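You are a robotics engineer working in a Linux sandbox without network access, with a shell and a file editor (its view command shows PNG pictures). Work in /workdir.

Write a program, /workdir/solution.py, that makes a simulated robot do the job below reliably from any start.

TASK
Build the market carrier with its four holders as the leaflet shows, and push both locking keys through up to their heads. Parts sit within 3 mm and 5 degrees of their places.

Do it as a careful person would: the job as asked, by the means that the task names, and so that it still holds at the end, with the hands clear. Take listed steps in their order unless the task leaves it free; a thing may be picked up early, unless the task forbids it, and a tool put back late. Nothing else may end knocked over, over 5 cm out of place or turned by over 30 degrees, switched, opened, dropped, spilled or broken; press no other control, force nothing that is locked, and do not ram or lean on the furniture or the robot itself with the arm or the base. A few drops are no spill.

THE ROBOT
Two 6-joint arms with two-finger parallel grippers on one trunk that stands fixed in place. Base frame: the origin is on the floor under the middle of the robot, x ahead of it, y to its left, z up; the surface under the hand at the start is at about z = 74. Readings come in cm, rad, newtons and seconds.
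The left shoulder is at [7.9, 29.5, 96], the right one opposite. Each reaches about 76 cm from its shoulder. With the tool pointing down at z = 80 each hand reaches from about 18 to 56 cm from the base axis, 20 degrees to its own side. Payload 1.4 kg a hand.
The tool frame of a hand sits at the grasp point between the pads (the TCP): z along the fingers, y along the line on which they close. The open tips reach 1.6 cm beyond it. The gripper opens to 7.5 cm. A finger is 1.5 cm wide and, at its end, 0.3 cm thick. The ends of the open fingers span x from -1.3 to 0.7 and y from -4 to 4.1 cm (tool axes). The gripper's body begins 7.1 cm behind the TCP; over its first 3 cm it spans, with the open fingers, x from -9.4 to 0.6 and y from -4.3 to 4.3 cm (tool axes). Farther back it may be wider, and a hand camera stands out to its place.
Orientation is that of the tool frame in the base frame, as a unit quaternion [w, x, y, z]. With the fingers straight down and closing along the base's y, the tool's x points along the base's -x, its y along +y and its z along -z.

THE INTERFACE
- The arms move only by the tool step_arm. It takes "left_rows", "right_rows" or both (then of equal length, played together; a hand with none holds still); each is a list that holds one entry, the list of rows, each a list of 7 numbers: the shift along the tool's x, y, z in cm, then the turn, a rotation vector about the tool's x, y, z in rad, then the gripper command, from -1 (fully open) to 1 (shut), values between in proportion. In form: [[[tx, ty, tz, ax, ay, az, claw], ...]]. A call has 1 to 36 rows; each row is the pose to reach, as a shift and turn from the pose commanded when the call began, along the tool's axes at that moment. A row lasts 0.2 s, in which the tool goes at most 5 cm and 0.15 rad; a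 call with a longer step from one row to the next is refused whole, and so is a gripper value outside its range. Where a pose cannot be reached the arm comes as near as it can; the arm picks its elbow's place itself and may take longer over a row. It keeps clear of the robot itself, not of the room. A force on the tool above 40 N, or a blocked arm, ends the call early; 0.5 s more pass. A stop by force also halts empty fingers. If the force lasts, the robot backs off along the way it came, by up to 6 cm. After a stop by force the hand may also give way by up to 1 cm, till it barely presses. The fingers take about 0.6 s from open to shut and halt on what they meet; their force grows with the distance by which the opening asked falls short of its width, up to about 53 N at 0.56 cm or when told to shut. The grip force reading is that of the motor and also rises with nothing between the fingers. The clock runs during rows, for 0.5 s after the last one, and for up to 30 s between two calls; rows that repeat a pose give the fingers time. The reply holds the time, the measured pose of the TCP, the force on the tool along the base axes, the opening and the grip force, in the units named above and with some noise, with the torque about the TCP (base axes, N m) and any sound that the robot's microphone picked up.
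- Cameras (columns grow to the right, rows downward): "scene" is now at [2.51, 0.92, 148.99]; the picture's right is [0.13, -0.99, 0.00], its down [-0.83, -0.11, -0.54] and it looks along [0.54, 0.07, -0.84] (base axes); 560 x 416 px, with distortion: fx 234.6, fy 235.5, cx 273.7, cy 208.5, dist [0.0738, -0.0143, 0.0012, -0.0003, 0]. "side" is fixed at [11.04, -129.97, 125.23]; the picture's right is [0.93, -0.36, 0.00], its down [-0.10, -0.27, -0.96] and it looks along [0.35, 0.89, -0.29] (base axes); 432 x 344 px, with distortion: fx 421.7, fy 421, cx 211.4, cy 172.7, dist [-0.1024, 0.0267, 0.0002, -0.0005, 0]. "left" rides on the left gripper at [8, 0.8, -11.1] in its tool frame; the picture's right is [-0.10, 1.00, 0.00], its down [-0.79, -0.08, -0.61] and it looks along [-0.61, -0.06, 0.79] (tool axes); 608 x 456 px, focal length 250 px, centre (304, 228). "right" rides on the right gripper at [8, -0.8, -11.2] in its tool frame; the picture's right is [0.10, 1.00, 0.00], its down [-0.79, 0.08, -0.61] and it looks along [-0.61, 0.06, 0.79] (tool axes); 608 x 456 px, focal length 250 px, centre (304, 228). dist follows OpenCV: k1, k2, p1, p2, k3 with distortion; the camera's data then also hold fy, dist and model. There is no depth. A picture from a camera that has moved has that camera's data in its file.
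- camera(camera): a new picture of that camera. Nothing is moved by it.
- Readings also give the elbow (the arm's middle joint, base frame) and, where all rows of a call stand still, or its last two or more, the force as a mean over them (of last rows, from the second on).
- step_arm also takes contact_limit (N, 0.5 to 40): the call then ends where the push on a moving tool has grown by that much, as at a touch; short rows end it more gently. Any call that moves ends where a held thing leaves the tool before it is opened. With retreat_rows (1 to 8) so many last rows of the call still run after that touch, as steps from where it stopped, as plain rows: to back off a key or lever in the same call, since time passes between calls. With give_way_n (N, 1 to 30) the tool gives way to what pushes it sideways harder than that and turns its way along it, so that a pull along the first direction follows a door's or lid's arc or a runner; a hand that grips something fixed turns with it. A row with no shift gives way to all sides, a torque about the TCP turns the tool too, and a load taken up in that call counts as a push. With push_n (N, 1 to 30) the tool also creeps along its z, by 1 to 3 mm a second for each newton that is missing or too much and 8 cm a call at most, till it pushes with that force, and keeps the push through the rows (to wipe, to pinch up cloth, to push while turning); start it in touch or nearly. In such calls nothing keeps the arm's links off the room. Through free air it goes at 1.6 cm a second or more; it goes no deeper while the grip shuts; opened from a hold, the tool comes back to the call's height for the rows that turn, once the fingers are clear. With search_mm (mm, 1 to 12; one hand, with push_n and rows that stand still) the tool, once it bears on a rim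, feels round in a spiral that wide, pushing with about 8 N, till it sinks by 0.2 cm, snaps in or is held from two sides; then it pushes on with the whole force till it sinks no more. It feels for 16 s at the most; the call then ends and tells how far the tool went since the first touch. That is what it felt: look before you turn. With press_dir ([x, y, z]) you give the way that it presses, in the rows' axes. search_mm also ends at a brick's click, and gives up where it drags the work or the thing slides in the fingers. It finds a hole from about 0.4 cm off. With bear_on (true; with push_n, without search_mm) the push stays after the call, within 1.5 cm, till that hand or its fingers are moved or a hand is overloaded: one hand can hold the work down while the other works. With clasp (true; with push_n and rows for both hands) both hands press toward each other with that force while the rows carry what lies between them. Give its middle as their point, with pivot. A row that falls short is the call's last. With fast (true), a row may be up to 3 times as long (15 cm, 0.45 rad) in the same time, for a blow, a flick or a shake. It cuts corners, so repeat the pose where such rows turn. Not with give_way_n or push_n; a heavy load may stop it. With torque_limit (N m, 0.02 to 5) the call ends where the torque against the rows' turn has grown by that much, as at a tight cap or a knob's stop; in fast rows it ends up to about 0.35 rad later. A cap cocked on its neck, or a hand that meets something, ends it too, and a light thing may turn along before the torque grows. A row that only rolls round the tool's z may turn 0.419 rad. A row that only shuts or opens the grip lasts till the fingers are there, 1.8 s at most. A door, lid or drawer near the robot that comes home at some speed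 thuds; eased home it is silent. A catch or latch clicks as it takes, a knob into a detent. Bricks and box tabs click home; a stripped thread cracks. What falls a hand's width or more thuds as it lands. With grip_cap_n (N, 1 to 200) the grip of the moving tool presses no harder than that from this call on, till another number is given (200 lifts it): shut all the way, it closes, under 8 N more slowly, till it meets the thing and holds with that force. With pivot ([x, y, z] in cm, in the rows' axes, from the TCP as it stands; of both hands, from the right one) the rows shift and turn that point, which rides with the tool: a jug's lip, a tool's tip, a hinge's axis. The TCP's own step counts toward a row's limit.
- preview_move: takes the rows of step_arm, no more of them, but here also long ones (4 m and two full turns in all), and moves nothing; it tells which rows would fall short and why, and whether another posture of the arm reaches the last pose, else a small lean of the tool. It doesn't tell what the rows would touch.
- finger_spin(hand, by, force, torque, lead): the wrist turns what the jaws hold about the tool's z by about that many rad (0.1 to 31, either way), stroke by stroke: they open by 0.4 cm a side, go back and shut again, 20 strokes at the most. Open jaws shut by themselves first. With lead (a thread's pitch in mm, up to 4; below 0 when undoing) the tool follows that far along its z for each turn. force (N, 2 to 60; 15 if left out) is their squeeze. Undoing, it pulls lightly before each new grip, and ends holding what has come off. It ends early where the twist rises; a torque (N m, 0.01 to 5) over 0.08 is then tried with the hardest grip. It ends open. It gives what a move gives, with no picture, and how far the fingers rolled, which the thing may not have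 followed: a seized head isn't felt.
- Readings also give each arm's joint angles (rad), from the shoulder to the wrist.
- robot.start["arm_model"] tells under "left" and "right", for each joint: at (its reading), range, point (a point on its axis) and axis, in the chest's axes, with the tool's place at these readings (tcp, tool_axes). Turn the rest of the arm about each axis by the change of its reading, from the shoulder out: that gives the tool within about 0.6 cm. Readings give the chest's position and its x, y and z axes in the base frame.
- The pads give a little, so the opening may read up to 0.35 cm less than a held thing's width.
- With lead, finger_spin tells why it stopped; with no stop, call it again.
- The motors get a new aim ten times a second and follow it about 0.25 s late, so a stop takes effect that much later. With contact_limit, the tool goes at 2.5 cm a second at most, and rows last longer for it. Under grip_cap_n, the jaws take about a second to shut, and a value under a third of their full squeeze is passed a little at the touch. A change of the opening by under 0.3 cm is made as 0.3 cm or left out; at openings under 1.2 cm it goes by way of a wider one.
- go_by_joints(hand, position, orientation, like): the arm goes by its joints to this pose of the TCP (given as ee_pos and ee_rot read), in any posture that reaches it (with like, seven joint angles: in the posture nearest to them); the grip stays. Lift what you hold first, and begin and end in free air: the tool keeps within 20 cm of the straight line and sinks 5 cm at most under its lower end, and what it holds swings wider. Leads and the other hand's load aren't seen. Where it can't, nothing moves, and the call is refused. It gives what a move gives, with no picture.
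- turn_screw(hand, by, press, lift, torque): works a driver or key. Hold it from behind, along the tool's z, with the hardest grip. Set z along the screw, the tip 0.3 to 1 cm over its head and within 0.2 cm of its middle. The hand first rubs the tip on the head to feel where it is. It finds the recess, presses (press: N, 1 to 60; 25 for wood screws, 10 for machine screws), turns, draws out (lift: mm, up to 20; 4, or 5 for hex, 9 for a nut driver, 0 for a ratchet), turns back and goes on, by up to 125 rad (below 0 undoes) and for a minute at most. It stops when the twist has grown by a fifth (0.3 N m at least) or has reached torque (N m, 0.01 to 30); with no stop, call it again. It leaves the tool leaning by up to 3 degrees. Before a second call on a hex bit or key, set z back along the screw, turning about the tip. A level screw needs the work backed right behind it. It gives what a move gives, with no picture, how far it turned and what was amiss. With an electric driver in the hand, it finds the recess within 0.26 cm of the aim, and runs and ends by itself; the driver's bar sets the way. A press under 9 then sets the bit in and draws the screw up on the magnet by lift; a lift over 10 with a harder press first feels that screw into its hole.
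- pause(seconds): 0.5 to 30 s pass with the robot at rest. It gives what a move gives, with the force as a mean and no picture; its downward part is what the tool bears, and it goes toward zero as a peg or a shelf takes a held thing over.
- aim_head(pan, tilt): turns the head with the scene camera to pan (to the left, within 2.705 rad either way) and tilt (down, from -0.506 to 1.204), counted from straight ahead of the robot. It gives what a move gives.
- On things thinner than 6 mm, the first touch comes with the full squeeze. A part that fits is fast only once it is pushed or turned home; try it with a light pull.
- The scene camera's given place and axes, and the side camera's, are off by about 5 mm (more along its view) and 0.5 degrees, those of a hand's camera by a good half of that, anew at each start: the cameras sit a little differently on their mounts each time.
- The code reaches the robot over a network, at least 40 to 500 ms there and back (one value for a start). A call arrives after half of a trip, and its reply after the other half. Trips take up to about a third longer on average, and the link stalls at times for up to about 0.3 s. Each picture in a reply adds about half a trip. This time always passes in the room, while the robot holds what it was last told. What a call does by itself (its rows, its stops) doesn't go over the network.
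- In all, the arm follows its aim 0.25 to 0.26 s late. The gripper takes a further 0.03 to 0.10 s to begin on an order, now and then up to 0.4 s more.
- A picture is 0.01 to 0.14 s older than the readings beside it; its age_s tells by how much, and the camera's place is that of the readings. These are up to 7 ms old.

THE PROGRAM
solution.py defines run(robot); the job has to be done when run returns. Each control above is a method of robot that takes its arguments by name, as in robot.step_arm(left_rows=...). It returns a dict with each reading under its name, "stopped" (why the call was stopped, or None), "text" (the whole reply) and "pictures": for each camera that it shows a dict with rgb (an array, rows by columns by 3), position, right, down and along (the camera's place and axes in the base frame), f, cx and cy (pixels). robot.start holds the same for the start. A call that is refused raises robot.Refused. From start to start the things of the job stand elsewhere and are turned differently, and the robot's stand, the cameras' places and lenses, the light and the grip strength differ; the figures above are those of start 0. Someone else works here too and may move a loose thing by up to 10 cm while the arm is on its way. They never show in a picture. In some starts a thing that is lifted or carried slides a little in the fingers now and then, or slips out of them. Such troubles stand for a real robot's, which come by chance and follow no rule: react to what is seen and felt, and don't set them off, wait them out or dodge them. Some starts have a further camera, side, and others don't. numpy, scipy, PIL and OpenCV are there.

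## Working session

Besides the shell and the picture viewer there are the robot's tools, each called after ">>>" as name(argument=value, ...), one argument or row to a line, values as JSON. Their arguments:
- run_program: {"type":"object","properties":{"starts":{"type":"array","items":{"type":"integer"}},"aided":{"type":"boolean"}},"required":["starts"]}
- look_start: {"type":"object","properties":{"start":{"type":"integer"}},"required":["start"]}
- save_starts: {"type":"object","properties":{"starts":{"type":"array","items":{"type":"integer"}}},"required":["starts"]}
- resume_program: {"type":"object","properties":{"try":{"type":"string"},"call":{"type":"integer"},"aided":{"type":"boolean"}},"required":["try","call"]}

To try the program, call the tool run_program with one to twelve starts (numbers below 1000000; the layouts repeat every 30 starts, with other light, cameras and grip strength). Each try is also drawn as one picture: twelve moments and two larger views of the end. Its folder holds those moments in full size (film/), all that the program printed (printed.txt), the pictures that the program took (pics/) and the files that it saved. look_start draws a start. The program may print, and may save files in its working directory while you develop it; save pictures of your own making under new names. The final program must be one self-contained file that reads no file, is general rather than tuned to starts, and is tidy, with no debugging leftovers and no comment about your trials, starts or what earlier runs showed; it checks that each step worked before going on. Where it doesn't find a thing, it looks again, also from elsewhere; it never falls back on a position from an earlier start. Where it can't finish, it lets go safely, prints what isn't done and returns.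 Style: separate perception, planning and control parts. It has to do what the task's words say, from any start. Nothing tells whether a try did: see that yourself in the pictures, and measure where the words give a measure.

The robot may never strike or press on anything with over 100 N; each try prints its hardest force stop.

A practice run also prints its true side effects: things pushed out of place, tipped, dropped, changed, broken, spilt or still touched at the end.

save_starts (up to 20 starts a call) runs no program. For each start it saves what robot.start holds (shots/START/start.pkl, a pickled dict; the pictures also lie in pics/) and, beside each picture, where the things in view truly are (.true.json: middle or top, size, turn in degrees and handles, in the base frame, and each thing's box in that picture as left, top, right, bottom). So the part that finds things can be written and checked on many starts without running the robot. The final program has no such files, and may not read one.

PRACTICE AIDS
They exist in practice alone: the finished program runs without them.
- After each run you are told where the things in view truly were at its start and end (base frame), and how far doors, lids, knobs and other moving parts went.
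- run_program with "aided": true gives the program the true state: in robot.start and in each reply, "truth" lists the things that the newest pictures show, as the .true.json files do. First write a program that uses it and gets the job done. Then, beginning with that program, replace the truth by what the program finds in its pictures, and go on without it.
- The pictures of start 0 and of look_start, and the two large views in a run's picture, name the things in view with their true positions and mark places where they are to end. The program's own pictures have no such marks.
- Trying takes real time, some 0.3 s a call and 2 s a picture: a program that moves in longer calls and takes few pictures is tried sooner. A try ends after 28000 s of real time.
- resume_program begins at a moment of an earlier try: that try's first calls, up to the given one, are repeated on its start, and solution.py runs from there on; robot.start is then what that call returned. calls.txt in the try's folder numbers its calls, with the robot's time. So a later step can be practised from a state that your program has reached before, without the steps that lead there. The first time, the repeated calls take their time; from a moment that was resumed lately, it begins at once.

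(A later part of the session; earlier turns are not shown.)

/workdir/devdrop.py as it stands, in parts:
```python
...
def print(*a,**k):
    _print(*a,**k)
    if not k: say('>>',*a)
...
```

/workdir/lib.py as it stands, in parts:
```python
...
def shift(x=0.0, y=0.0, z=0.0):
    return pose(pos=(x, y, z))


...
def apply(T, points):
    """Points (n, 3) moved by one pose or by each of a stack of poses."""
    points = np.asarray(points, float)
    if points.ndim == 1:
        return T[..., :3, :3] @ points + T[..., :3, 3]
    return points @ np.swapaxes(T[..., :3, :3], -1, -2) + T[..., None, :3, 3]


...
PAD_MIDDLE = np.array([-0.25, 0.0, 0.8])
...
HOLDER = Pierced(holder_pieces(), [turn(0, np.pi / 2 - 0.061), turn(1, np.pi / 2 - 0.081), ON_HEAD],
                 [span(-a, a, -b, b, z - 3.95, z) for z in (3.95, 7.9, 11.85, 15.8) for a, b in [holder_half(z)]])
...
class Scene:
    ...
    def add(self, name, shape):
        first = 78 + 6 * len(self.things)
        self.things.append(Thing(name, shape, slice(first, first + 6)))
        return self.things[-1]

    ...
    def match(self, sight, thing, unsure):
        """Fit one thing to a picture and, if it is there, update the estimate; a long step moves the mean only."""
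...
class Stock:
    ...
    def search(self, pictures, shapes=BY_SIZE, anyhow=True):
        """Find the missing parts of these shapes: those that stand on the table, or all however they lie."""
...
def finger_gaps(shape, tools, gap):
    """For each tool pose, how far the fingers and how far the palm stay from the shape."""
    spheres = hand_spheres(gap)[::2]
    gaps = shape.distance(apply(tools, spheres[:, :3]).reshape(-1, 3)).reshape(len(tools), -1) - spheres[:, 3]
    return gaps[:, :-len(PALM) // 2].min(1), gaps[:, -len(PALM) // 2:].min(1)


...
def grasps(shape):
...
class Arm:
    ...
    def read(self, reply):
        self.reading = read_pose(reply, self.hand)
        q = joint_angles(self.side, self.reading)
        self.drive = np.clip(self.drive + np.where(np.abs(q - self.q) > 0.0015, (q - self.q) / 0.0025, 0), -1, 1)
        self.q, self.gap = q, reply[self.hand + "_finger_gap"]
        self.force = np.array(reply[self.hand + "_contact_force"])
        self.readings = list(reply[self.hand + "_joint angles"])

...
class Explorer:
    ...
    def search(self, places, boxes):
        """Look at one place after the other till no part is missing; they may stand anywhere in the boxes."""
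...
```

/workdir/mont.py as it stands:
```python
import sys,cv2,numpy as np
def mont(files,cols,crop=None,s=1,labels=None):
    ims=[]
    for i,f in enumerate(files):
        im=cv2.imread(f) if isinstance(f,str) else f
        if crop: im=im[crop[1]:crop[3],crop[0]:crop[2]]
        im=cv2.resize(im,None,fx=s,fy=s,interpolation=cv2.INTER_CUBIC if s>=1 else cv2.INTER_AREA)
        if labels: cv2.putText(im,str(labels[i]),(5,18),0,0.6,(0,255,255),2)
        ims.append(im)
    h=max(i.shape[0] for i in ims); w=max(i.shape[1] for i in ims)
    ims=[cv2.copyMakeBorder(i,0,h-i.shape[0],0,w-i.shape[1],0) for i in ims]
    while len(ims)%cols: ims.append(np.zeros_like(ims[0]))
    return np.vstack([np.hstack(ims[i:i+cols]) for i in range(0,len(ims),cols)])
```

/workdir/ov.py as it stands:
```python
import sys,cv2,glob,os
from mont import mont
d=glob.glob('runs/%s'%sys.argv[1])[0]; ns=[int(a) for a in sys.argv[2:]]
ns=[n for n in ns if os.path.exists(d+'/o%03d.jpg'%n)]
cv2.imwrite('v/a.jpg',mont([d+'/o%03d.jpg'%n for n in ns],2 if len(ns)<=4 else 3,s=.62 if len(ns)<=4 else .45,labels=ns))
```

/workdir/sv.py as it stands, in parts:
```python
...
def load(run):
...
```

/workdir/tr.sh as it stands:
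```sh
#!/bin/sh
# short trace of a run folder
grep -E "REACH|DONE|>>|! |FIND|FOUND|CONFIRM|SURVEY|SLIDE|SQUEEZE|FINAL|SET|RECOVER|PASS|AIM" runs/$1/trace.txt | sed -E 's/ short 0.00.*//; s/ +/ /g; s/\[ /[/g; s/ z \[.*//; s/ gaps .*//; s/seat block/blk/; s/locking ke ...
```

>>> run_program(
  starts=[31,32,33,34,36,37,38,42],
  aided=true,
)

```text
start 31: the program ran to its end; ended at 819 s after 310 calls; force stops 0; side effects: cr block3 on the floor; picture: runs/033_start31/film.png
truly, at the start (base frame, cm): carrier floor middle [51.7, 4.8, 74.9], turned -90.0 degrees; long divider middle [43.1, -15.4, 77.4], turned 0.0 degrees; long divider middle [43.1, -19.6, 77.4], turned 0.0 degrees; long divider middle [43.1, -23.8, 77.4], turned 0.0 degrees; cross divider middle [43.1, -28.0, 77.0], turned 0.0 degrees; carrier upright middle [61.2, -38.5, 85.3], turned -14.0 degrees; locking key middle [28.4, 15.2, 74.9], turned 33.0 degrees; carrier upright middle [53.8, -41.2, 85.3], turned 158.0 degrees; locking key middle [28.7, -1.5, 74.9], turned 10.0 degrees; handle bar middle [35.0, 7.1, 74.8], turned -88.0 degrees; stall card middle [28.3, -21.7, 77.9], turned -90.0 degrees; seat block middle [59.4, 43.9, 75.6], turned -68.0 degrees; market holder middle [47.9, 41.3, 81.9], turned -2.0 degrees; seat block middle [38.4, 44.3, 75.6], turned 19.0 degrees; market holder middle [44.5, 26.4, 81.9], turned -18.0 degrees; seat block middle [36.4, 52.9, 75.6], turned 40.0 degrees
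truly, at the end (base frame, cm): carrier floor middle [45.9, 3.4, 74.9], turned -90.0 degrees; long divider middle [43.1, -15.4, 77.4], turned 0.0 degrees; long divider middle [43.1, -19.6, 77.4], turned 0.0 degrees; long divider middle [43.1, -23.8, 77.4], turned 0.0 degrees; cross divider middle [43.1, -28.0, 77.0], turned 0.0 degrees; carrier upright middle [61.2, -38.5, 85.3], turned -14.0 degrees; locking key middle [28.4, 15.2, 74.9], turned 33.0 degrees; carrier upright middle [53.8, -41.2, 85.3], turned 158.0 degrees; locking key middle [28.7, -1.5, 74.9], turned 10.0 degrees; handle bar middle [27.8, 44.1, 74.8], turned 90.0 degrees; stall card middle [28.3, -21.7, 77.9], turned -90.0 degrees; seat block middle [59.4, 43.9, 75.6], turned -68.0 degrees; market holder middle [47.9, 41.3, 81.9], turned -2.0 degrees; seat block middle [38.4, 44.3, 75.6], turned 19.0 degrees; market holder middle [44.5, 26.4, 81.9], turned -18.0 degrees; seat block middle [36.4, 52.9, 75.6], turned 40.0 degrees
Mishap: DROP seat block [29. 27. 84.]
Mishap: no way to take the seat block
Mishap: no way to take the seat block
Mishap: no way to take the seat block
Mishap: the seat block was not where it had been
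Mishap: no way to take the seat block
Mishap: no way to take the seat block
Mishap: no way to take the seat block
Mishap: no way to take the seat block
Mishap: no way to take the seat block
Not finished: no way to take the seat block. Still to be fitted: seat block, seat block, seat block, seat block, long divider, long divider, long divider, cross divider, holder, holder, holder, holder, upright, upright, handle bar, locking key, locking key, stall card.
calls 310 t 814.4

start 32: the program ran to its end; ended at 2224 s after 1277 calls; force stops 0; side effects: none; picture: runs/033_start32/film.png
truly, at the start (base frame, cm): carrier floor middle [41.5, 7.9, 74.9], turned -93.0 degrees; long divider middle [37.8, -13.1, 77.4], turned 0.0 degrees; long divider middle [37.8, -17.3, 77.4], turned 0.0 degrees; long divider middle [37.8, -21.5, 77.4], turned 0.0 degrees; cross divider middle [37.8, -25.7, 77.0], turned 0.0 degrees; carrier upright middle [54.5, -29.1, 85.3], turned 101.0 degrees; locking key middle [19.0, 14.1, 74.9], turned -51.0 degrees; carrier upright middle [50.9, -40.3, 85.3], turned -132.0 degrees; locking key middle [19.3, 22.3, 74.9], turned 97.0 degrees; handle bar middle [25.6, 6.5, 74.8], turned -90.0 degrees; stall card middle [23.0, -19.4, 77.9], turned -90.0 degrees; seat block middle [69.3, 42.9, 75.6], turned -99.0 degrees; market holder middle [37.4, 44.7, 81.9], turned 11.0 degrees; seat block middle [26.5, 27.8, 75.6], turned -94.0 degrees; market holder middle [36.7, 29.1, 81.9], turned 0.0 degrees; seat block middle [25.5, 47.7, 75.6], turned 55.0 degrees
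truly, at the end (base frame, cm): carrier floor middle [41.5, 7.8, 74.9], turned -93.0 degrees; long divider middle [50.9, 7.4, 77.4], turned 87.0 degrees; long divider middle [41.6, 7.9, 77.4], turned 87.0 degrees; long divider middle [32.2, 8.3, 77.4], turned 87.0 degrees; cross divider middle [41.6, 7.9, 77.8], turned -3.0 degrees; carrier upright middle [40.9, -4.0, 85.8], turned 87.0 degrees; locking key middle [40.9, -3.7, 96.2], turned -93.0 degrees; carrier upright middle [42.1, 19.6, 85.8], turned -93.0 degrees; locking key middle [42.1, 19.3, 96.1], turned 87.0 degrees; handle bar middle [41.5, 7.8, 94.4], turned 87.0 degrees; stall card middle [41.7, 7.7, 96.7], turned -93.0 degrees; seat block middle [36.2, 2.5, 76.4], turned 87.0 degrees; market holder middle [46.2, 2.1, 83.7], turned -4.0 degrees; seat block middle [46.8, 13.2, 76.4], turned -93.0 degrees; market holder middle [36.7, 13.6, 83.7], turned -4.0 degrees; seat block middle [46.2, 2.0, 76.4], turned 87.0 degrees
Mishap: DROP seat block [26. 44. 87.]
Mishap: DROP locking key [21. 11. 80.]
Mishap: DROP cross divider [ 43. -19.  82.]
Mishap: DROP upright [ 53. -41. 101.]
Mishap: DROP handle bar [ 27. -12.  94.]
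calls 1277 t 2223.8

start 33: the program ran to its end; ended at 1656 s after 934 calls; force stops 0; side effects: cr bar on the floor; picture: runs/033_start33/film.png
truly, at the start (base frame, cm): carrier floor middle [52.5, 0.6, 74.9], turned -91.0 degrees; long divider middle [50.2, -19.9, 77.4], turned -1.0 degrees; long divider middle [50.2, -24.1, 77.4], turned -1.0 degrees; long divider middle [50.1, -28.3, 77.4], turned -1.0 degrees; cross divider middle [50.0, -32.5, 77.0], turned -1.0 degrees; carrier upright middle [46.6, -45.9, 85.3], turned 55.0 degrees; locking key middle [28.0, 17.2, 74.9], turned -160.0 degrees; carrier upright middle [44.8, -16.5, 85.3], turned 89.0 degrees; locking key middle [29.4, -19.0, 74.9], turned -40.0 degrees; handle bar middle [37.4, 2.6, 74.8], turned -88.0 degrees; stall card middle [35.3, -25.9, 77.9], turned -91.0 degrees; seat block middle [32.4, 36.4, 75.6], turned 168.0 degrees; market holder middle [45.8, 40.5, 81.9], turned -5.0 degrees; seat block middle [30.3, 44.7, 75.6], turned 114.0 degrees; market holder middle [47.5, 26.2, 81.9], turned -5.0 degrees; seat block middle [50.5, 51.3, 75.6], turned 154.0 degrees
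truly, at the end (base frame, cm): carrier floor middle [46.5, 0.5, 74.9], turned -91.0 degrees; long divider middle [37.1, 0.8, 77.4], turned 89.0 degrees; long divider middle [46.5, 0.5, 77.4], turned 88.0 degrees; long divider middle [55.9, 0.3, 77.4], turned 89.0 degrees; cross divider middle [46.4, 0.5, 77.8], turned -1.0 degrees; carrier upright middle [46.8, 12.4, 85.8], turned 89.0 degrees; locking key middle [28.0, 17.2, 74.9], turned -160.0 degrees; carrier upright middle [46.2, -11.3, 85.9], turned 88.0 degrees; locking key middle [28.1, -19.9, 74.9], turned -45.0 degrees; handle bar middle [12.9, -38.9, 0.8], turned -155.0 degrees; stall card middle [35.3, -25.9, 77.9], turned -91.0 degrees; seat block middle [51.3, -5.2, 76.4], turned 88.0 degrees; market holder middle [41.5, 6.3, 83.7], turned 178.0 degrees; seat block middle [41.4, -4.9, 76.4], turned -91.0 degrees; market holder middle [51.5, 6.0, 83.7], turned -2.0 degrees; seat block middle [41.6, 6.2, 76.4], turned 88.0 degrees
Mishap: a long divider stands askew
Mishap: DROP long divider [55.  0. 81.]
Mishap: DROP upright [ 45. -17.  89.]
Mishap: DROP handle bar [ 26. -27.  81.]
Mishap: no way to take the handle bar
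Mishap: no way to take the handle bar
Mishap: no way to take the handle bar
Mishap: no way to take the handle bar
Mishap: no way to take the handle bar
Mishap: no way to take the handle bar
Mishap: no way to take the handle bar
Mishap: no way to take the handle bar
Not finished: no way to take the handle bar. Still to be fitted: handle bar, locking key, locking key, stall card.
calls 934 t 1639.3

start 34: the program ran to its end; ended at 1553 s after 839 calls; force stops 0; side effects: none; picture: runs/033_start34/film.png
truly, at the start (base frame, cm): carrier floor middle [57.3, 2.4, 74.9], turned -84.0 degrees; long divider middle [54.4, -19.4, 77.4], turned -4.0 degrees; long divider middle [54.1, -23.6, 77.4], turned -4.0 degrees; long divider middle [53.8, -27.8, 77.4], turned -4.0 degrees; cross divider middle [53.5, -32.0, 77.0], turned -4.0 degrees; carrier upright middle [53.5, -44.0, 85.3], turned 98.0 degrees; locking key middle [32.8, -7.4, 74.9], turned 27.0 degrees; carrier upright middle [69.2, -17.8, 85.3], turned 177.0 degrees; locking key middle [33.9, 19.4, 74.9], turned 155.0 degrees; handle bar middle [39.7, 1.0, 74.8], turned -87.0 degrees; stall card middle [39.1, -24.6, 77.9], turned -94.0 degrees; seat block middle [35.4, 28.6, 75.6], turned -7.0 degrees; market holder middle [48.0, 38.3, 81.9], turned -7.0 degrees; seat block middle [37.6, 37.1, 75.6], turned -115.0 degrees; market holder middle [45.4, 24.8, 81.9], turned -17.0 degrees; seat block middle [62.8, 48.7, 75.6], turned -30.0 degrees
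truly, at the end (base frame, cm): carrier floor middle [48.6, 0.6, 74.9], turned -87.0 degrees; long divider middle [48.7, 0.5, 77.4], turned -87.0 degrees; long divider middle [39.3, 0.0, 77.4], turned 93.0 degrees; long divider middle [58.1, 1.1, 77.4], turned -87.0 degrees; cross divider middle [48.7, 0.5, 77.8], turned 3.0 degrees; carrier upright middle [53.5, -44.0, 85.3], turned 98.0 degrees; locking key middle [32.8, -7.4, 74.9], turned 27.0 degrees; carrier upright middle [69.2, -17.8, 85.3], turned 177.0 degrees; locking key middle [33.9, 19.4, 74.9], turned 155.0 degrees; handle bar middle [45.9, -49.7, 74.8], turned -177.0 degrees; stall card middle [39.1, -24.6, 77.9], turned -94.0 degrees; seat block middle [53.3, 6.5, 76.4], turned -87.0 degrees; market holder middle [53.9, -4.6, 83.7], turned -177.0 degrees; seat block middle [54.0, -4.7, 76.4], turned -87.0 degrees; market holder middle [53.3, 6.6, 83.7], turned 3.0 degrees; seat block middle [44.0, -5.3, 76.4], turned -87.0 degrees
Mishap: the fingers missed the seat block
Mishap: a thing was not where it had been
Mishap: DROP long divider [42. 33. 89.]
Mishap: DROP long divider [ 54. -14.  85.]
Mishap: DROP cross divider [ 54. -16.  84.]
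Mishap: a long divider stands askew
Mishap: no way to take the holder
Mishap: no way to take the holder
Mishap: no way to take the holder
Mishap: no way to take the holder
Mishap: no way to take the holder
Mishap: no way to take the holder
Mishap: no way to take the holder
Mishap: no way to take the holder
Mishap: no way to take the holder
Not finished: no way to take the holder. Still to be fitted: holder, upright, upright, handle bar, locking key, locking key, stall card.
calls 839 t 1549.7

start 36: the program ran to its end; ended at 4148 s after 1721 calls; force stops 0; side effects: none; picture: runs/033_start36/film.png
truly, at the start (base frame, cm): carrier floor middle [46.0, 1.5, 74.9], turned -90.0 degrees; long divider middle [43.0, -17.9, 77.4], turned -1.0 degrees; long divider middle [42.9, -22.1, 77.4], turned -1.0 degrees; long divider middle [42.9, -26.3, 77.4], turned -1.0 degrees; cross divider middle [42.8, -30.5, 77.0], turned -1.0 degrees; carrier upright middle [41.5, -46.3, 85.3], turned 114.0 degrees; locking key middle [24.4, 29.2, 74.9], turned -176.0 degrees; carrier upright middle [61.1, -29.9, 85.3], turned 13.0 degrees; locking key middle [25.0, -8.2, 74.9], turned 4.0 degrees; handle bar middle [30.7, 13.1, 74.8], turned -89.0 degrees; stall card middle [28.1, -24.0, 77.9], turned -91.0 degrees; seat block middle [32.5, 42.1, 75.6], turned -176.0 degrees; market holder middle [42.0, 38.9, 81.9], turned -12.0 degrees; seat block middle [33.3, 32.5, 75.6], turned -90.0 degrees; market holder middle [40.3, 22.6, 81.9], turned -9.0 degrees; seat block middle [40.2, 49.6, 75.6], turned -146.0 degrees
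truly, at the end (base frame, cm): carrier floor middle [46.0, 1.5, 74.9], turned -90.0 degrees; long divider middle [55.4, 1.5, 77.4], turned 90.0 degrees; long divider middle [46.0, 1.4, 77.4], turned 90.0 degrees; long divider middle [36.6, 1.4, 77.4], turned -90.0 degrees; cross divider middle [46.0, 1.4, 77.8], turned 0.0 degrees; carrier upright middle [46.0, 13.2, 85.8], turned 90.0 degrees; locking key middle [24.4, 29.2, 74.9], turned -176.0 degrees; carrier upright middle [46.0, -10.4, 85.8], turned 90.0 degrees; locking key middle [32.5, -20.2, 77.3], turned -112.0 degrees; handle bar middle [46.0, 1.5, 94.4], turned -90.0 degrees; stall card middle [28.1, -24.0, 77.9], turned -91.0 degrees; seat block middle [51.0, 7.0, 76.4], turned 90.0 degrees; market holder middle [40.8, -4.1, 83.7], turned -180.0 degrees; seat block middle [40.9, 7.0, 76.4], turned 90.0 degrees; market holder middle [51.1, 7.1, 83.7], turned 0.0 degrees; seat block middle [41.0, -4.2, 76.4], turned 90.0 degrees
Mishap: DROP holder [42. 39. 85.]
Mishap: DROP seat block [34. 38. 83.]
Mishap: no way to take the seat block
Mishap: no way to take the seat block
Mishap: DROP long divider [ 42. -11.  85.]
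Mishap: a long divider stands askew
Mishap: DROP long divider [47.  2. 81.]
Mishap: a thing was not where it had been
Mishap: DROP locking key [29. -8. 93.]
Mishap: a locking key can't be found
Mishap: a locking key can't be found
Mishap: no way to take the locking key
Mishap: no way to take the locking key
Mishap: no way to take the locking key
Mishap: no way to take the locking key
Mishap: no way to take the locking key
Mishap: no way to take the locking key
Not finished: no way to take the locking key. Still to be fitted: locking key, locking key, stall card.
calls 1721 t 4138.9

start 37: the program ran to its end; ended at 1276 s after 701 calls; force stops 0; side effects: cr holder2 is still touched; picture: runs/033_start37/film.png
truly, at the start (base frame, cm): carrier floor middle [56.0, 1.5, 74.9], turned -90.0 degrees; long divider middle [54.8, -19.3, 77.4], turned 0.0 degrees; long divider middle [54.8, -23.5, 77.4], turned 0.0 degrees; long divider middle [54.8, -27.7, 77.4], turned 0.0 degrees; cross divider middle [54.8, -31.9, 77.0], turned 0.0 degrees; carrier upright middle [55.8, -45.9, 74.7], turned 99.0 degrees; locking key middle [34.9, 9.7, 74.9], turned 167.0 degrees; carrier upright middle [73.8, -42.6, 74.7], turned 121.0 degrees; locking key middle [33.3, -6.3, 74.9], turned 145.0 degrees; handle bar middle [40.6, 1.5, 74.8], turned -90.0 degrees; stall card middle [39.9, -25.6, 77.9], turned -90.0 degrees; seat block middle [57.9, 47.0, 75.6], turned 139.0 degrees; market holder middle [46.2, 48.5, 81.9], turned 106.0 degrees; seat block middle [38.5, 32.2, 75.6], turned 144.0 degrees; market holder middle [52.1, 34.9, 81.9], turned 175.0 degrees; seat block middle [34.3, 42.5, 75.6], turned -152.0 degrees
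truly, at the end (base frame, cm): carrier floor middle [46.7, -0.5, 74.9], turned -93.0 degrees; long divider middle [56.0, -1.0, 77.4], turned 87.0 degrees; long divider middle [46.7, -0.5, 77.4], turned 87.0 degrees; long divider middle [37.3, 0.0, 77.4], turned 87.0 degrees; cross divider middle [46.6, -0.5, 77.8], turned 177.0 degrees; carrier upright middle [55.8, -45.9, 74.7], turned 99.0 degrees; locking key middle [38.9, -47.7, 74.9], turned 90.0 degrees; carrier upright middle [73.8, -42.6, 74.7], turned 121.0 degrees; locking key middle [33.2, 17.4, 74.9], turned 179.0 degrees; handle bar middle [32.7, -37.8, 74.8], turned 91.0 degrees; stall card middle [39.9, -25.6, 77.9], turned -90.0 degrees; seat block middle [41.9, 5.4, 76.4], turned 87.0 degrees; market holder middle [36.8, 38.9, 81.9], turned 150.0 degrees; seat block middle [51.4, -6.3, 76.4], turned 87.0 degrees; market holder middle [52.1, 34.9, 81.9], turned 175.0 degrees; seat block middle [41.4, -5.8, 76.4], turned 87.0 degrees
Mishap: DROP handle bar [ 44. -13.  83.]
Mishap: DROP cross divider [ 53. -13.  85.]
Mishap: the holder can't be seen in the fingers
Mishap: the holder can't be seen in the fingers
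Mishap: a thing was not where it had been
Mishap: there is no place to put the holder down
Mishap: there is no place to put the holder down
Mishap: there is no place to put the holder down
Mishap: there is no place to put the holder down
Mishap: there is no place to put the holder down
Mishap: there is no place to put the holder down
Not finished: there is no place to put the holder down. Still to be fitted: holder, holder, holder, holder, upright, upright, handle bar, locking key, locking key, stall card.
calls 701 t 1275.9

start 38: the program ran to its end; ended at 755 s after 414 calls; force stops 0; side effects: none; picture: runs/033_start38/film.png
truly, at the start (base frame, cm): carrier floor middle [52.9, 0.5, 74.9], turned -89.0 degrees; long divider middle [49.6, -18.2, 77.4], turned -1.0 degrees; long divider middle [49.5, -22.4, 77.4], turned -1.0 degrees; long divider middle [49.4, -26.6, 77.4], turned -1.0 degrees; cross divider middle [49.3, -30.9, 77.0], turned -1.0 degrees; carrier upright middle [63.7, -33.9, 85.3], turned 168.0 degrees; locking key middle [28.9, 22.8, 74.9], turned 112.0 degrees; carrier upright middle [37.8, -29.2, 78.6], turned 92.0 degrees; locking key middle [30.2, -7.1, 74.9], turned -122.0 degrees; handle bar middle [37.0, 1.2, 74.8], turned -84.0 degrees; stall card middle [34.6, -24.0, 77.9], turned -92.0 degrees; seat block middle [36.7, 23.0, 75.6], turned 77.0 degrees; market holder middle [50.1, 40.9, 81.9], turned 28.0 degrees; seat block middle [36.0, 48.7, 75.6], turned 8.0 degrees; market holder middle [46.1, 24.5, 81.9], turned 3.0 degrees; seat block middle [36.2, 36.1, 75.6], turned 20.0 degrees
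truly, at the end (base frame, cm): carrier floor middle [46.2, -0.1, 74.9], turned -92.0 degrees; long divider middle [34.2, 28.3, 74.4], turned 91.0 degrees; long divider middle [52.9, -21.5, 76.8], turned 12.0 degrees; long divider middle [49.4, -26.8, 77.4], turned -1.0 degrees; cross divider middle [49.3, -30.9, 77.0], turned -1.0 degrees; carrier upright middle [63.7, -33.9, 85.3], turned 168.0 degrees; locking key middle [28.9, 22.8, 74.9], turned 112.0 degrees; carrier upright middle [27.4, -41.3, 76.3], turned -3.0 degrees; locking key middle [30.2, -7.1, 74.9], turned -122.0 degrees; handle bar middle [49.9, -46.1, 74.8], turned 179.0 degrees; stall card middle [34.6, -24.0, 77.9], turned -92.0 degrees; seat block middle [41.4, 5.7, 76.4], turned 88.0 degrees; market holder middle [50.1, 40.9, 81.9], turned 28.0 degrees; seat block middle [51.4, 5.4, 76.4], turned -92.0 degrees; market holder middle [46.1, 24.5, 81.9], turned 3.0 degrees; seat block middle [41.1, -5.5, 76.4], turned -92.0 degrees
Mishap: DROP long divider [ 54. -13.  83.]
Mishap: DROP long divider [ 53. -19.  82.]
Mishap: no way to take the long divider
Mishap: no way to take the long divider
Mishap: no way to take the long divider
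Mishap: no way to take the long divider
Mishap: no way to take the long divider
Mishap: no way to take the long divider
Mishap: no way to take the long divider
Not finished: no way to take the long divider. Still to be fitted: long divider, long divider, long divider, cross divider, holder, holder, holder, holder, upright, upright, handle bar, locking key, locking key, stall card.
calls 414 t 738.9

start 42: the program ran to its end; ended at 2118 s after 1171 calls; force stops 0; side effects: none; picture: runs/033_start42/film.png
truly, at the start (base frame, cm): carrier floor middle [46.0, 5.8, 74.9], turned -90.0 degrees; long divider middle [43.4, -12.0, 77.4], turned 0.0 degrees; long divider middle [43.4, -16.2, 77.4], turned 0.0 degrees; long divider middle [43.4, -20.4, 77.4], turned 0.0 degrees; cross divider middle [43.5, -24.6, 77.0], turned 0.0 degrees; carrier upright middle [36.4, -37.9, 85.3], turned -81.0 degrees; locking key middle [27.1, 42.3, 74.9], turned 162.0 degrees; carrier upright middle [58.2, -38.4, 85.3], turned -146.0 degrees; locking key middle [23.0, -12.4, 74.9], turned -53.0 degrees; handle bar middle [30.6, 6.5, 74.8], turned -90.0 degrees; stall card middle [28.6, -18.4, 77.9], turned -90.0 degrees; seat block middle [31.2, 54.1, 75.6], turned 29.0 degrees; market holder middle [39.0, 40.9, 81.9], turned 6.0 degrees; seat block middle [23.9, 22.7, 75.6], turned -121.0 degrees; market holder middle [41.7, 29.1, 81.9], turned 0.0 degrees; seat block middle [49.1, 47.0, 75.6], turned 119.0 degrees
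truly, at the end (base frame, cm): carrier floor middle [46.0, 5.7, 74.9], turned -90.0 degrees; long divider middle [55.4, 5.8, 77.4], turned -90.0 degrees; long divider middle [46.0, 5.7, 77.4], turned 90.0 degrees; long divider middle [36.7, 5.7, 77.4], turned 90.0 degrees; cross divider middle [46.0, 5.8, 77.8], turned 0.0 degrees; carrier upright middle [46.1, -6.0, 85.8], turned 90.0 degrees; locking key middle [46.0, 17.3, 96.1], turned 90.0 degrees; carrier upright middle [46.0, 17.6, 85.8], turned -90.0 degrees; locking key middle [46.1, -5.7, 96.2], turned -90.0 degrees; handle bar middle [46.0, 5.8, 94.4], turned 90.0 degrees; stall card middle [46.0, 5.8, 96.7], turned -90.0 degrees; seat block middle [51.0, 0.1, 76.4], turned -90.0 degrees; market holder middle [50.9, 0.1, 83.7], turned 0.0 degrees; seat block middle [41.1, 0.2, 76.4], turned 90.0 degrees; market holder middle [61.0, 51.3, 77.6], turned -107.0 degrees; seat block middle [51.0, 11.3, 76.4], turned -89.0 degrees
Mishap: a pose is out of the left arm's reach
Mishap: a thing was not where it had been
Mishap: DROP long divider [42. -6. 87.]
Mishap: DROP long divider [ 44. -12.  85.]
Mishap: DROP cross divider [ 48. -12.  83.]
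Mishap: DROP holder [42. 29. 99.]
Mishap: the fingers missed the holder
Not in place: a holder
calls 1171 t 2117.7
```

```bash
cd /workdir; ./tr.sh 033_start37 170 | sed -n '/DROP cross/,$p' | head -40; n=$(grep -n "can't be seen" runs/033_start37/trace.txt | head -1 | cut -d: -f1); sed -n "$((n-24)),$((n+30))p" runs/033_start37/trace.txt | cut -c1-130 | sed -E 's/ +/ /g'
```

```text
>> Mishap: DROP cross [53. -13. 85.]
RECOVER #535
FIND #536 cross [52.8 -13.6 75.7]
 CONFIRM? cross [52.5 -14.3 76.4] up [-0.05 1. 0.02]
 CONFIRMED True [52.8, -14.2, 76.4] 8.0 91 [75.4, 77.4]
 FOUND [52.2 -12.4 76.4] up0.0
#555 cross [45. -15.4 78.3] right c3.94 w4.0 [-7. 0.9 2. ]
 PASS [35.8 -2. 91.6] w0.7 c6.5 [2.6 0. 3. ]
 AIM #579 left [37. 2. 92.] ok1
#623 holder [47.4 19.3 87.4] left c0.73 w0.7 [-0.7 3.5 13.2]
>> Mishap: the holder can't be seen in the fingers
RECOVER #642 SET [52.7 19.8 74. ] up1
#659 holder [51.9 15.8 87.3] left c0.67 w0.7 [-0.7 3.5 13.2]
>> Mishap: the holder can't be seen in the fingers
RECOVER #677 SET [56.4 21.3 74. ] up1
FIND #680 holder [51.8 35. 74. ]
 AIM #690 left [55. 24. 100.]
 CONFIRM? holder [51.8 35. 81.9] up [0. 0. 1.]
 AIM #699 left [51. 18. 99.]
 CONFIRMED True [52.1, 34.9, 81.9] 175.0 0 [74.0, 89.8]
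 FOUND [51.8 35. 74. ] up1.0
>> Mishap: a thing was not where it had been
RECOVER #700
>> Mishap: there is no place to put the holder down
RECOVER #700
>> Mishap: there is no place to put the holder down
RECOVER #700
>> Mishap: there is no place to put the holder down
RECOVER #700
>> Mishap: there is no place to put the holder down
RECOVER #700
>> Mishap: there is no place to put the holder down
RECOVER #700
>> Mishap: there is no place to put the holder down
>> Not finished: there is no place to put the holder down. Still to be fitted: holder, holder, holder, holder, upright, upright, handle bar, key, locking key, stall card.
>> calls 701 t 1275.9

 start #607 [0.6 -1.9 41.7|-0.6 0.2 0.6] 
 o254l MISS fl 45/60 !div #609 [-2.3 2.4 20.4|-0.3 1.6 -0.3] 
 o255r 94/119 fl 143/180 #610 [-1.7 2.2 20.1|-0.5 0.5 -0.4] 
 worked False #610 [-1.7 2.2 20.1|-0.5 0.5 -0.4] F[-5. 4. 16.]
 start #610 [-1.7 2.2 20.1|-0.5 0.5 -0.4] 
 o256l 23/37 fl 68/92 #613 [1.5 3.7 1.3|0.5 -0.3 -0.2] 
 o257r 79/97 fl 127/180 #614 [0.4 1.4 3.5|-1.7 -0.9 0.7] 
 worked False #614 [0.4 1.4 3.5|-1.7 -0.9 0.7] F[-1. 1. 10.]
 start #614 [0.4 1.4 3.5|-1.7 -0.9 0.7] 
 o258l MISS fl 67/92 !div #617 [-0.5 2.7 4.3|0.8 0.5 0.1] 
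 o259r 79/96 fl 124/177 #618 [-0.4 2.4 3.3|0.6 -0.2 0.0] 
 worked True #618 [-0.4 2.4 3.3|0.6 -0.2 0.0] F[ 2. -3. 5.]
 o260l 34/54 fl 111/150 #622 [-0.4 0.1 0.1|-0.4 -0.1 0.4] 
 o261r 107/130 fl 150/189 #623 [0.2 -0.4 0.2|-1.1 -0.3 0.3] 
 DONE cross divider tries 1 short 0.00 [46.7, -0.5, 77.4] 87.0 0 [75.0, 79.8]
REACH #623 t1124 holder [47.4 19.3 87.4] left c0.73 w0.7 [-0.7 3.5 13.2] z [ 0.9 -0. -0.5]
 o262s 90/105 fl 101/118 #626
 o263l 116/167 fl - #628
 o264s 54/64 fl 101/119 #629
 o265l 109/141 fl 30/38 #631
 o266s 13/15 fl 99/118 #632
 at [-1.8 0.2 0.6|0.1 0.1 -0.4]
 o267l MISS fl 30/38 !hol #641
 o268l MISS fl 32/40 !hol #642
>> Mishap: the holder can't be seen in the fingers
RECOVER #642
 SET [52.7 19.8 74. ] up1
 o269l 58/68 fl 26/31 #644
 o270s - fl 100/118 #645
 o271l 58/68 fl 13/15 !hol #647
 o272s - fl 100/118 #648
 o273l 78/126 fl - #657
 o274s 72/90 fl 100/118 #659
REACH #659 t1180 holder [51.9 15.8 87.3] left c0.67 w0.7 [-0.7 3.5 13.2] z [ 0.9 0.2 -0.5]
 o275s 65/81 fl 100/118 #660
 o276l 120/179 fl - #662
 o277s 23/30 fl 100/118 #663
 o278l 102/139 fl - #665
 o279s - fl 95/113 #666
 at [-2.2 -0.7 -0.4|0.0 0.1 -0.6]
 o280l MISS fl - !hol #676
 o281l MISS fl - !hol #677
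>> Mishap: the holder can't be seen in the fingers
RECOVER #677
 SET [56.4 21.3 74. ] up1
 o282l 77/98 fl - !hol #679
 o283s - fl 101/118 #680
FIND #680 holder [51.8 35. 74. ]
 o284s - fl 100/118 #681
 o285l 76/91 fl 69/80 #684
 o286l 75/95 fl 63/88 #686
 o287l 79/95 fl 105/141 #688
 AIM #690 left [ 55. 24. 100.]
 o288l 81/95 fl - #691
 CONFIRM? holder [51.8 35. 81.9] up [0. 0. 1.]
```

```bash
cd /workdir && python3 ov.py 033_start37 265 267 269 271 280 282
```

```text
(no output)
```

View /workdir/v/a.jpg

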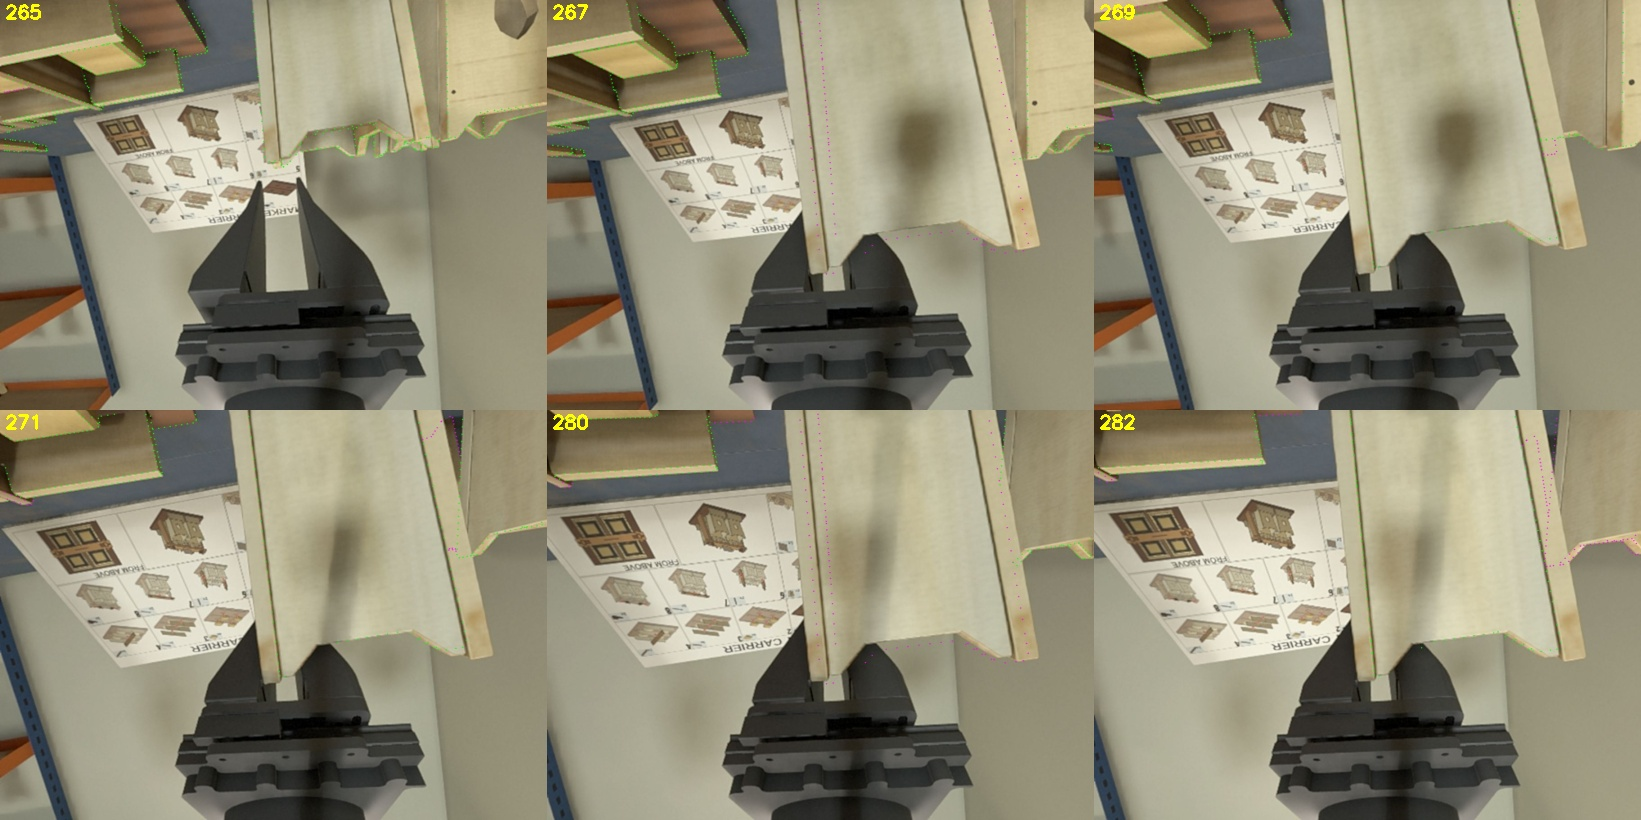

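```bash
cd /workdir && python3 ov.py 033_start37 263 265 276 273
```

```text
(no output)
```

View /workdir/v/a.jpg

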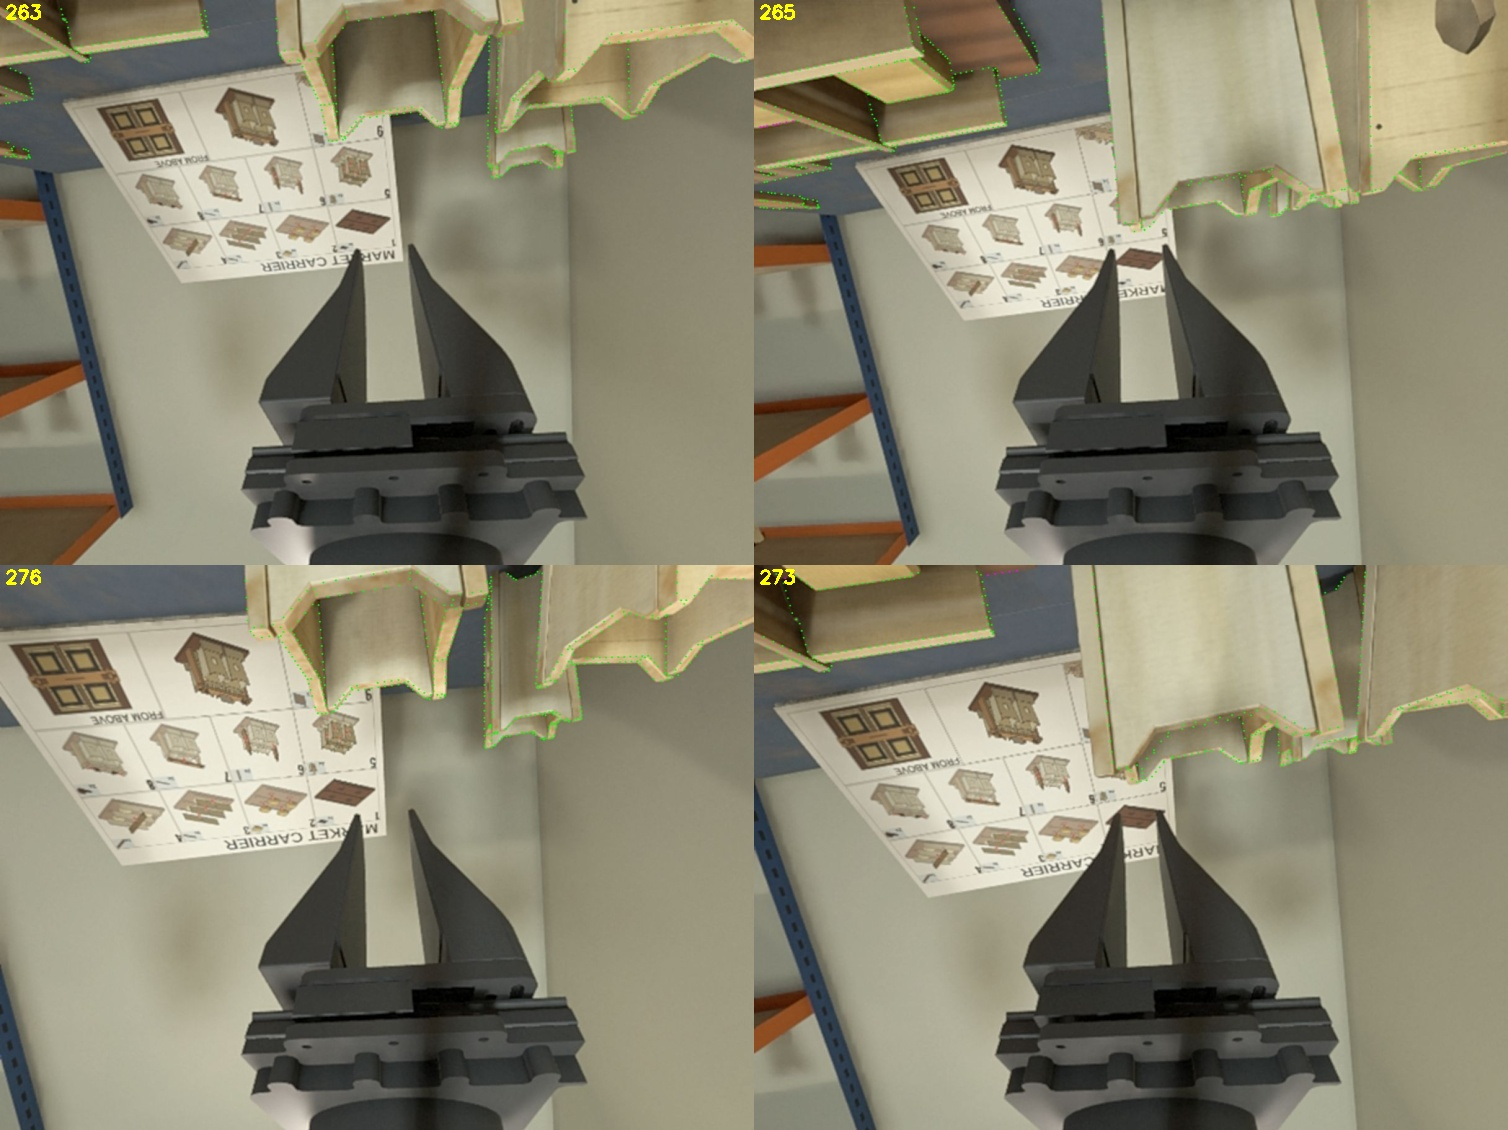

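```bash
cd /workdir && python3 -c "
import cv2,numpy as np
a=cv2.imread('runs/033_start37/o267.jpg')[:700,400:1216]; b=cv2.imread('runs/033_start37/o269.jpg')[:700,400:1216]
cv2.imwrite('v/a.jpg',np.hstack([a,b]))"; grep -c "" runs/033_start37/calls.txt; python3 - <<'E'
import pickle,numpy as np
for l in pickle.load(open('/workdir/runs/033_start37/log.pkl','rb')):
    if 630<=l[0]<=643: print(l[0],l[1],(l[2]-l[3]).round(3),l[5],l[6])
E
```

```text
701
630 left [ 0.008  0.01   0.012 -0.014  0.013  0.006] [-0.4  1.1  2. ] 2.17
633 left [ 0.     0.006 -0.021 -0.005  0.003  0.005] [-4.   2.9  0.3] 2.17
634 left [ 0.002  0.004 -0.019  0.016  0.012  0.005] [-2.6  2.5 -0.2] 2.17
635 left [ 0.     0.004 -0.02   0.021  0.01   0.005] [-2.7  2.6 -0.5] 2.17
636 left [-0.007  0.014 -0.01  -0.013 -0.016 -0.008] [-3.8  1.3  2.1] 2.17
637 left [-0.004  0.015 -0.01   0.029 -0.01   0.011] [-1.9  0.2  1.1] 2.17
638 left [-0.003  0.014 -0.011  0.039 -0.007  0.013] [-2.2  0.9  0.9] 2.17
639 left [ 0.     0.016 -0.004  0.035 -0.018  0.025] [-3.7  0.5  4. ] 0.93
640 left [ 0.    -0.026 -0.028 -0.01  -0.004  0.003] [ 0.4 -0.4 -5.5] 0.9
643 left [ 0.007  0.01  -0.034 -0.001  0.021  0.004] [-3.8  3.2 -2.1] 0.9
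```

View /workdir/v/a.jpg

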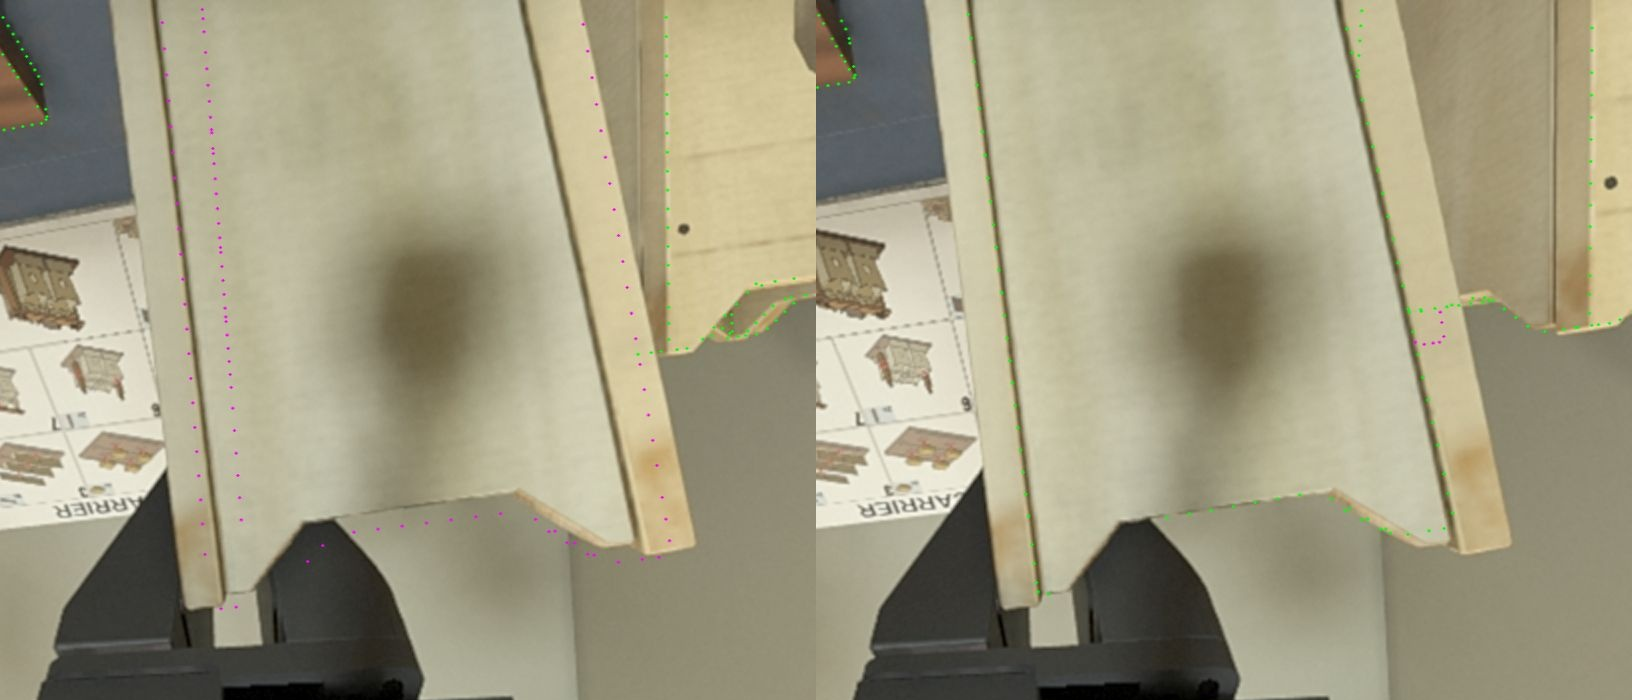

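```bash
cd /workdir && cat > q11.py <<'E'
from off import *
import re,collections
D=collections.defaultdict(list)
for f in glob.glob('runs/0[23]*/trace.txt'):
    L=open(f).read().split('REACH ')
    for b in L[1:]:
        m=re.match(r'#\d+ t\d+ holder .*? w([\d.]+) \[(.*?)\] z \[(.*?)\]',b)
        if not m: continue
        p=np.array(m[2].split(),float); z=np.array(m[3].split(),float); h=re.search(r'held \[(.*?)\] gap ([\d.]+)',b)
        if float(m[1])!=.7: continue
        key=(tuple(np.abs(p)),z[2])
        if h: D[key].append(np.r_[np.abs(np.array(h[1].replace('|',' ').split(),float)),float(h[2])])
        elif "can't be seen" in b or 'fingers missed' in b: D[key].append(np.full(7,9.))
for k in sorted(D): a=np.array(D[k]); print(np.array(k[0]),k[1],len(a),'max',a.max(0).round(1),'gap med %.2f'%np.median(a[:,6]))
G=grasps(HOLDER); seen=set()
for T,w,c in zip(G.poses,G.widths,G.costs):
    p=apply(T,PAD_MIDDLE)
    if w<1 and p[2]>10 and c<1.3 and p[0]+p[1]>0 and T[2,0]<0.01:
        k=(*p.round(1),*T[:3,2].round(1))
        if k not in seen and T[2,2]>-.8 and T[0,2]+T[1,2]>0: seen.add(k); print(np.array(k),'c%.2f'%c,[round(float(finger_gaps(HOLDER,(T@shift(dx))[None],w+.3)[0][0]),2) for dx in(0,.2,.4)])
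E
python3 q11.py; tail -12 runs/033_start37/trace.txt | head -2;  sed -n '/CONFIRM? holder .51.8/,/no place/p' runs/033_start37/trace.txt | cut -c1-80
```

```text
[ 0.   3.5 13.2] -1.0 1 max [1.1 0.2 0.2 0.1 0.2 0.3 0.7] gap med 0.70
[ 0.   3.5 13.2] -0.9 10 max [1.9 0.2 2.9 0.4 0.5 0.4 0.7] gap med 0.70
[ 0.   3.5 13.2] -0.7 39 max [9. 9. 9. 9. 9. 9. 9.] gap med 0.70
[ 0.7  3.5 13.2] -0.5 11 max [9.  9.  9.1 9.  9.  9.  9. ] gap med 0.71
[ 1.8  3.5 13.2] -0.7 1 max [0.3 0.  1.3 0.1 0.3 0.3 0.7] gap med 0.72
[ 1.8  3.5 13.2] -0.5 1 max [1.1 0.1 0.7 0.2 0.5 0.2 0.7] gap med 0.73
[ 4.2  0.  13.2] -0.9 58 max [5.1 0.2 9.9 0.8 0.7 0.6 0.7] gap med 0.70
[ 4.2  0.  13.2] -0.7 9 max [5.  0.2 5.  1.4 2.7 1.  0.7] gap med 0.70
[ 4.2  0.7 13.2] -0.9 4 max [1.2 0.1 1.4 0.2 0.5 0.4 0.7] gap med 0.72
[ 4.2  0.7 13.2] -0.7 62 max [3.5 0.3 3.4 0.9 4.1 0.8 0.7] gap med 0.71
[ 4.2  1.8 13.2] -0.5 3 max [3.8 0.1 5.2 1.  0.8 0.3 0.7] gap med 0.72
[ 4.3  1.8 13.8] -0.3 3 max [9. 9. 9. 9. 9. 9. 9.] gap med 0.96
[ 4.2 -0.7 13.2 -0.1  0.7 -0.7] c0.07 [0.15, 0.15, 0.12]
[ 4.2  0.  13.2 -0.1  0.7 -0.7] c0.00 [0.15, 0.15, 0.15]
[ 4.2  0.7 13.2 -0.   0.9 -0.5] c0.07 [0.15, 0.13, 0.02]
[ 4.2  0.7 13.2 -0.1  0.7 -0.7] c0.07 [0.15, 0.15, 0.15]
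[ 4.2  1.8 13.2 -0.   1.  -0.3] c0.49 [0.07, -0.07, -0.21]
[ 4.2  1.8 13.2 -0.   0.9 -0.5] c0.49 [0.15, 0.15, 0.15]
[ 4.2  1.8 13.2 -0.1  0.7 -0.7] c0.49 [0.15, 0.15, 0.15]
[ 4.3  1.8 13.8 -0.   1.  -0.3] c1.09 [0.15, 0.15, 0.15]
[ 4.3  1.8 13.8 -0.   0.9 -0.5] c1.09 [0.15, 0.15, 0.15]
[ 4.3  1.8 13.8 -0.1  0.7 -0.7] c1.09 [0.15, 0.15, 0.15]
[ 0.   3.5 13.2  0.7 -0.  -0.7] c0.00 [0.15, 0.15, 0.15]
[ 0.7  3.5 13.2  0.7 -0.  -0.7] c0.07 [0.15, 0.15, 0.15]
[ 1.8  3.5 13.2  0.9 -0.  -0.5] c0.49 [0.15, 0.15, 0.08]
[ 1.8  3.5 13.2  0.7 -0.  -0.7] c0.49 [0.15, 0.15, 0.15]
[ 1.8  3.6 13.8  0.9 -0.  -0.5] c1.09 [0.15, 0.15, 0.15]
[ 1.8  3.6 13.8  0.7 -0.  -0.7] c1.09 [0.15, 0.15, 0.15]
RECOVER #700
>> Mishap: there is no place to put the holder down
  CONFIRM? holder [51.8 35.  81.9] up [0. 0. 1.]
    o289l 69/93 fl 31/37 #693
    o290l 70/94 fl 77/107 #695
    o291l 71/95 fl 97/132 #697
  AIM #699 left [51. 18. 99.]
    o292l 72/93 fl - #700
  CONFIRMED True [52.1, 34.9, 81.9] 175.0 0 [74.0, 89.8]
  FOUND [51.8 35.  74. ] up1.0
>> Mishap: a thing was not where it had been
RECOVER #700
>> Mishap: there is no place to put the holder down
```

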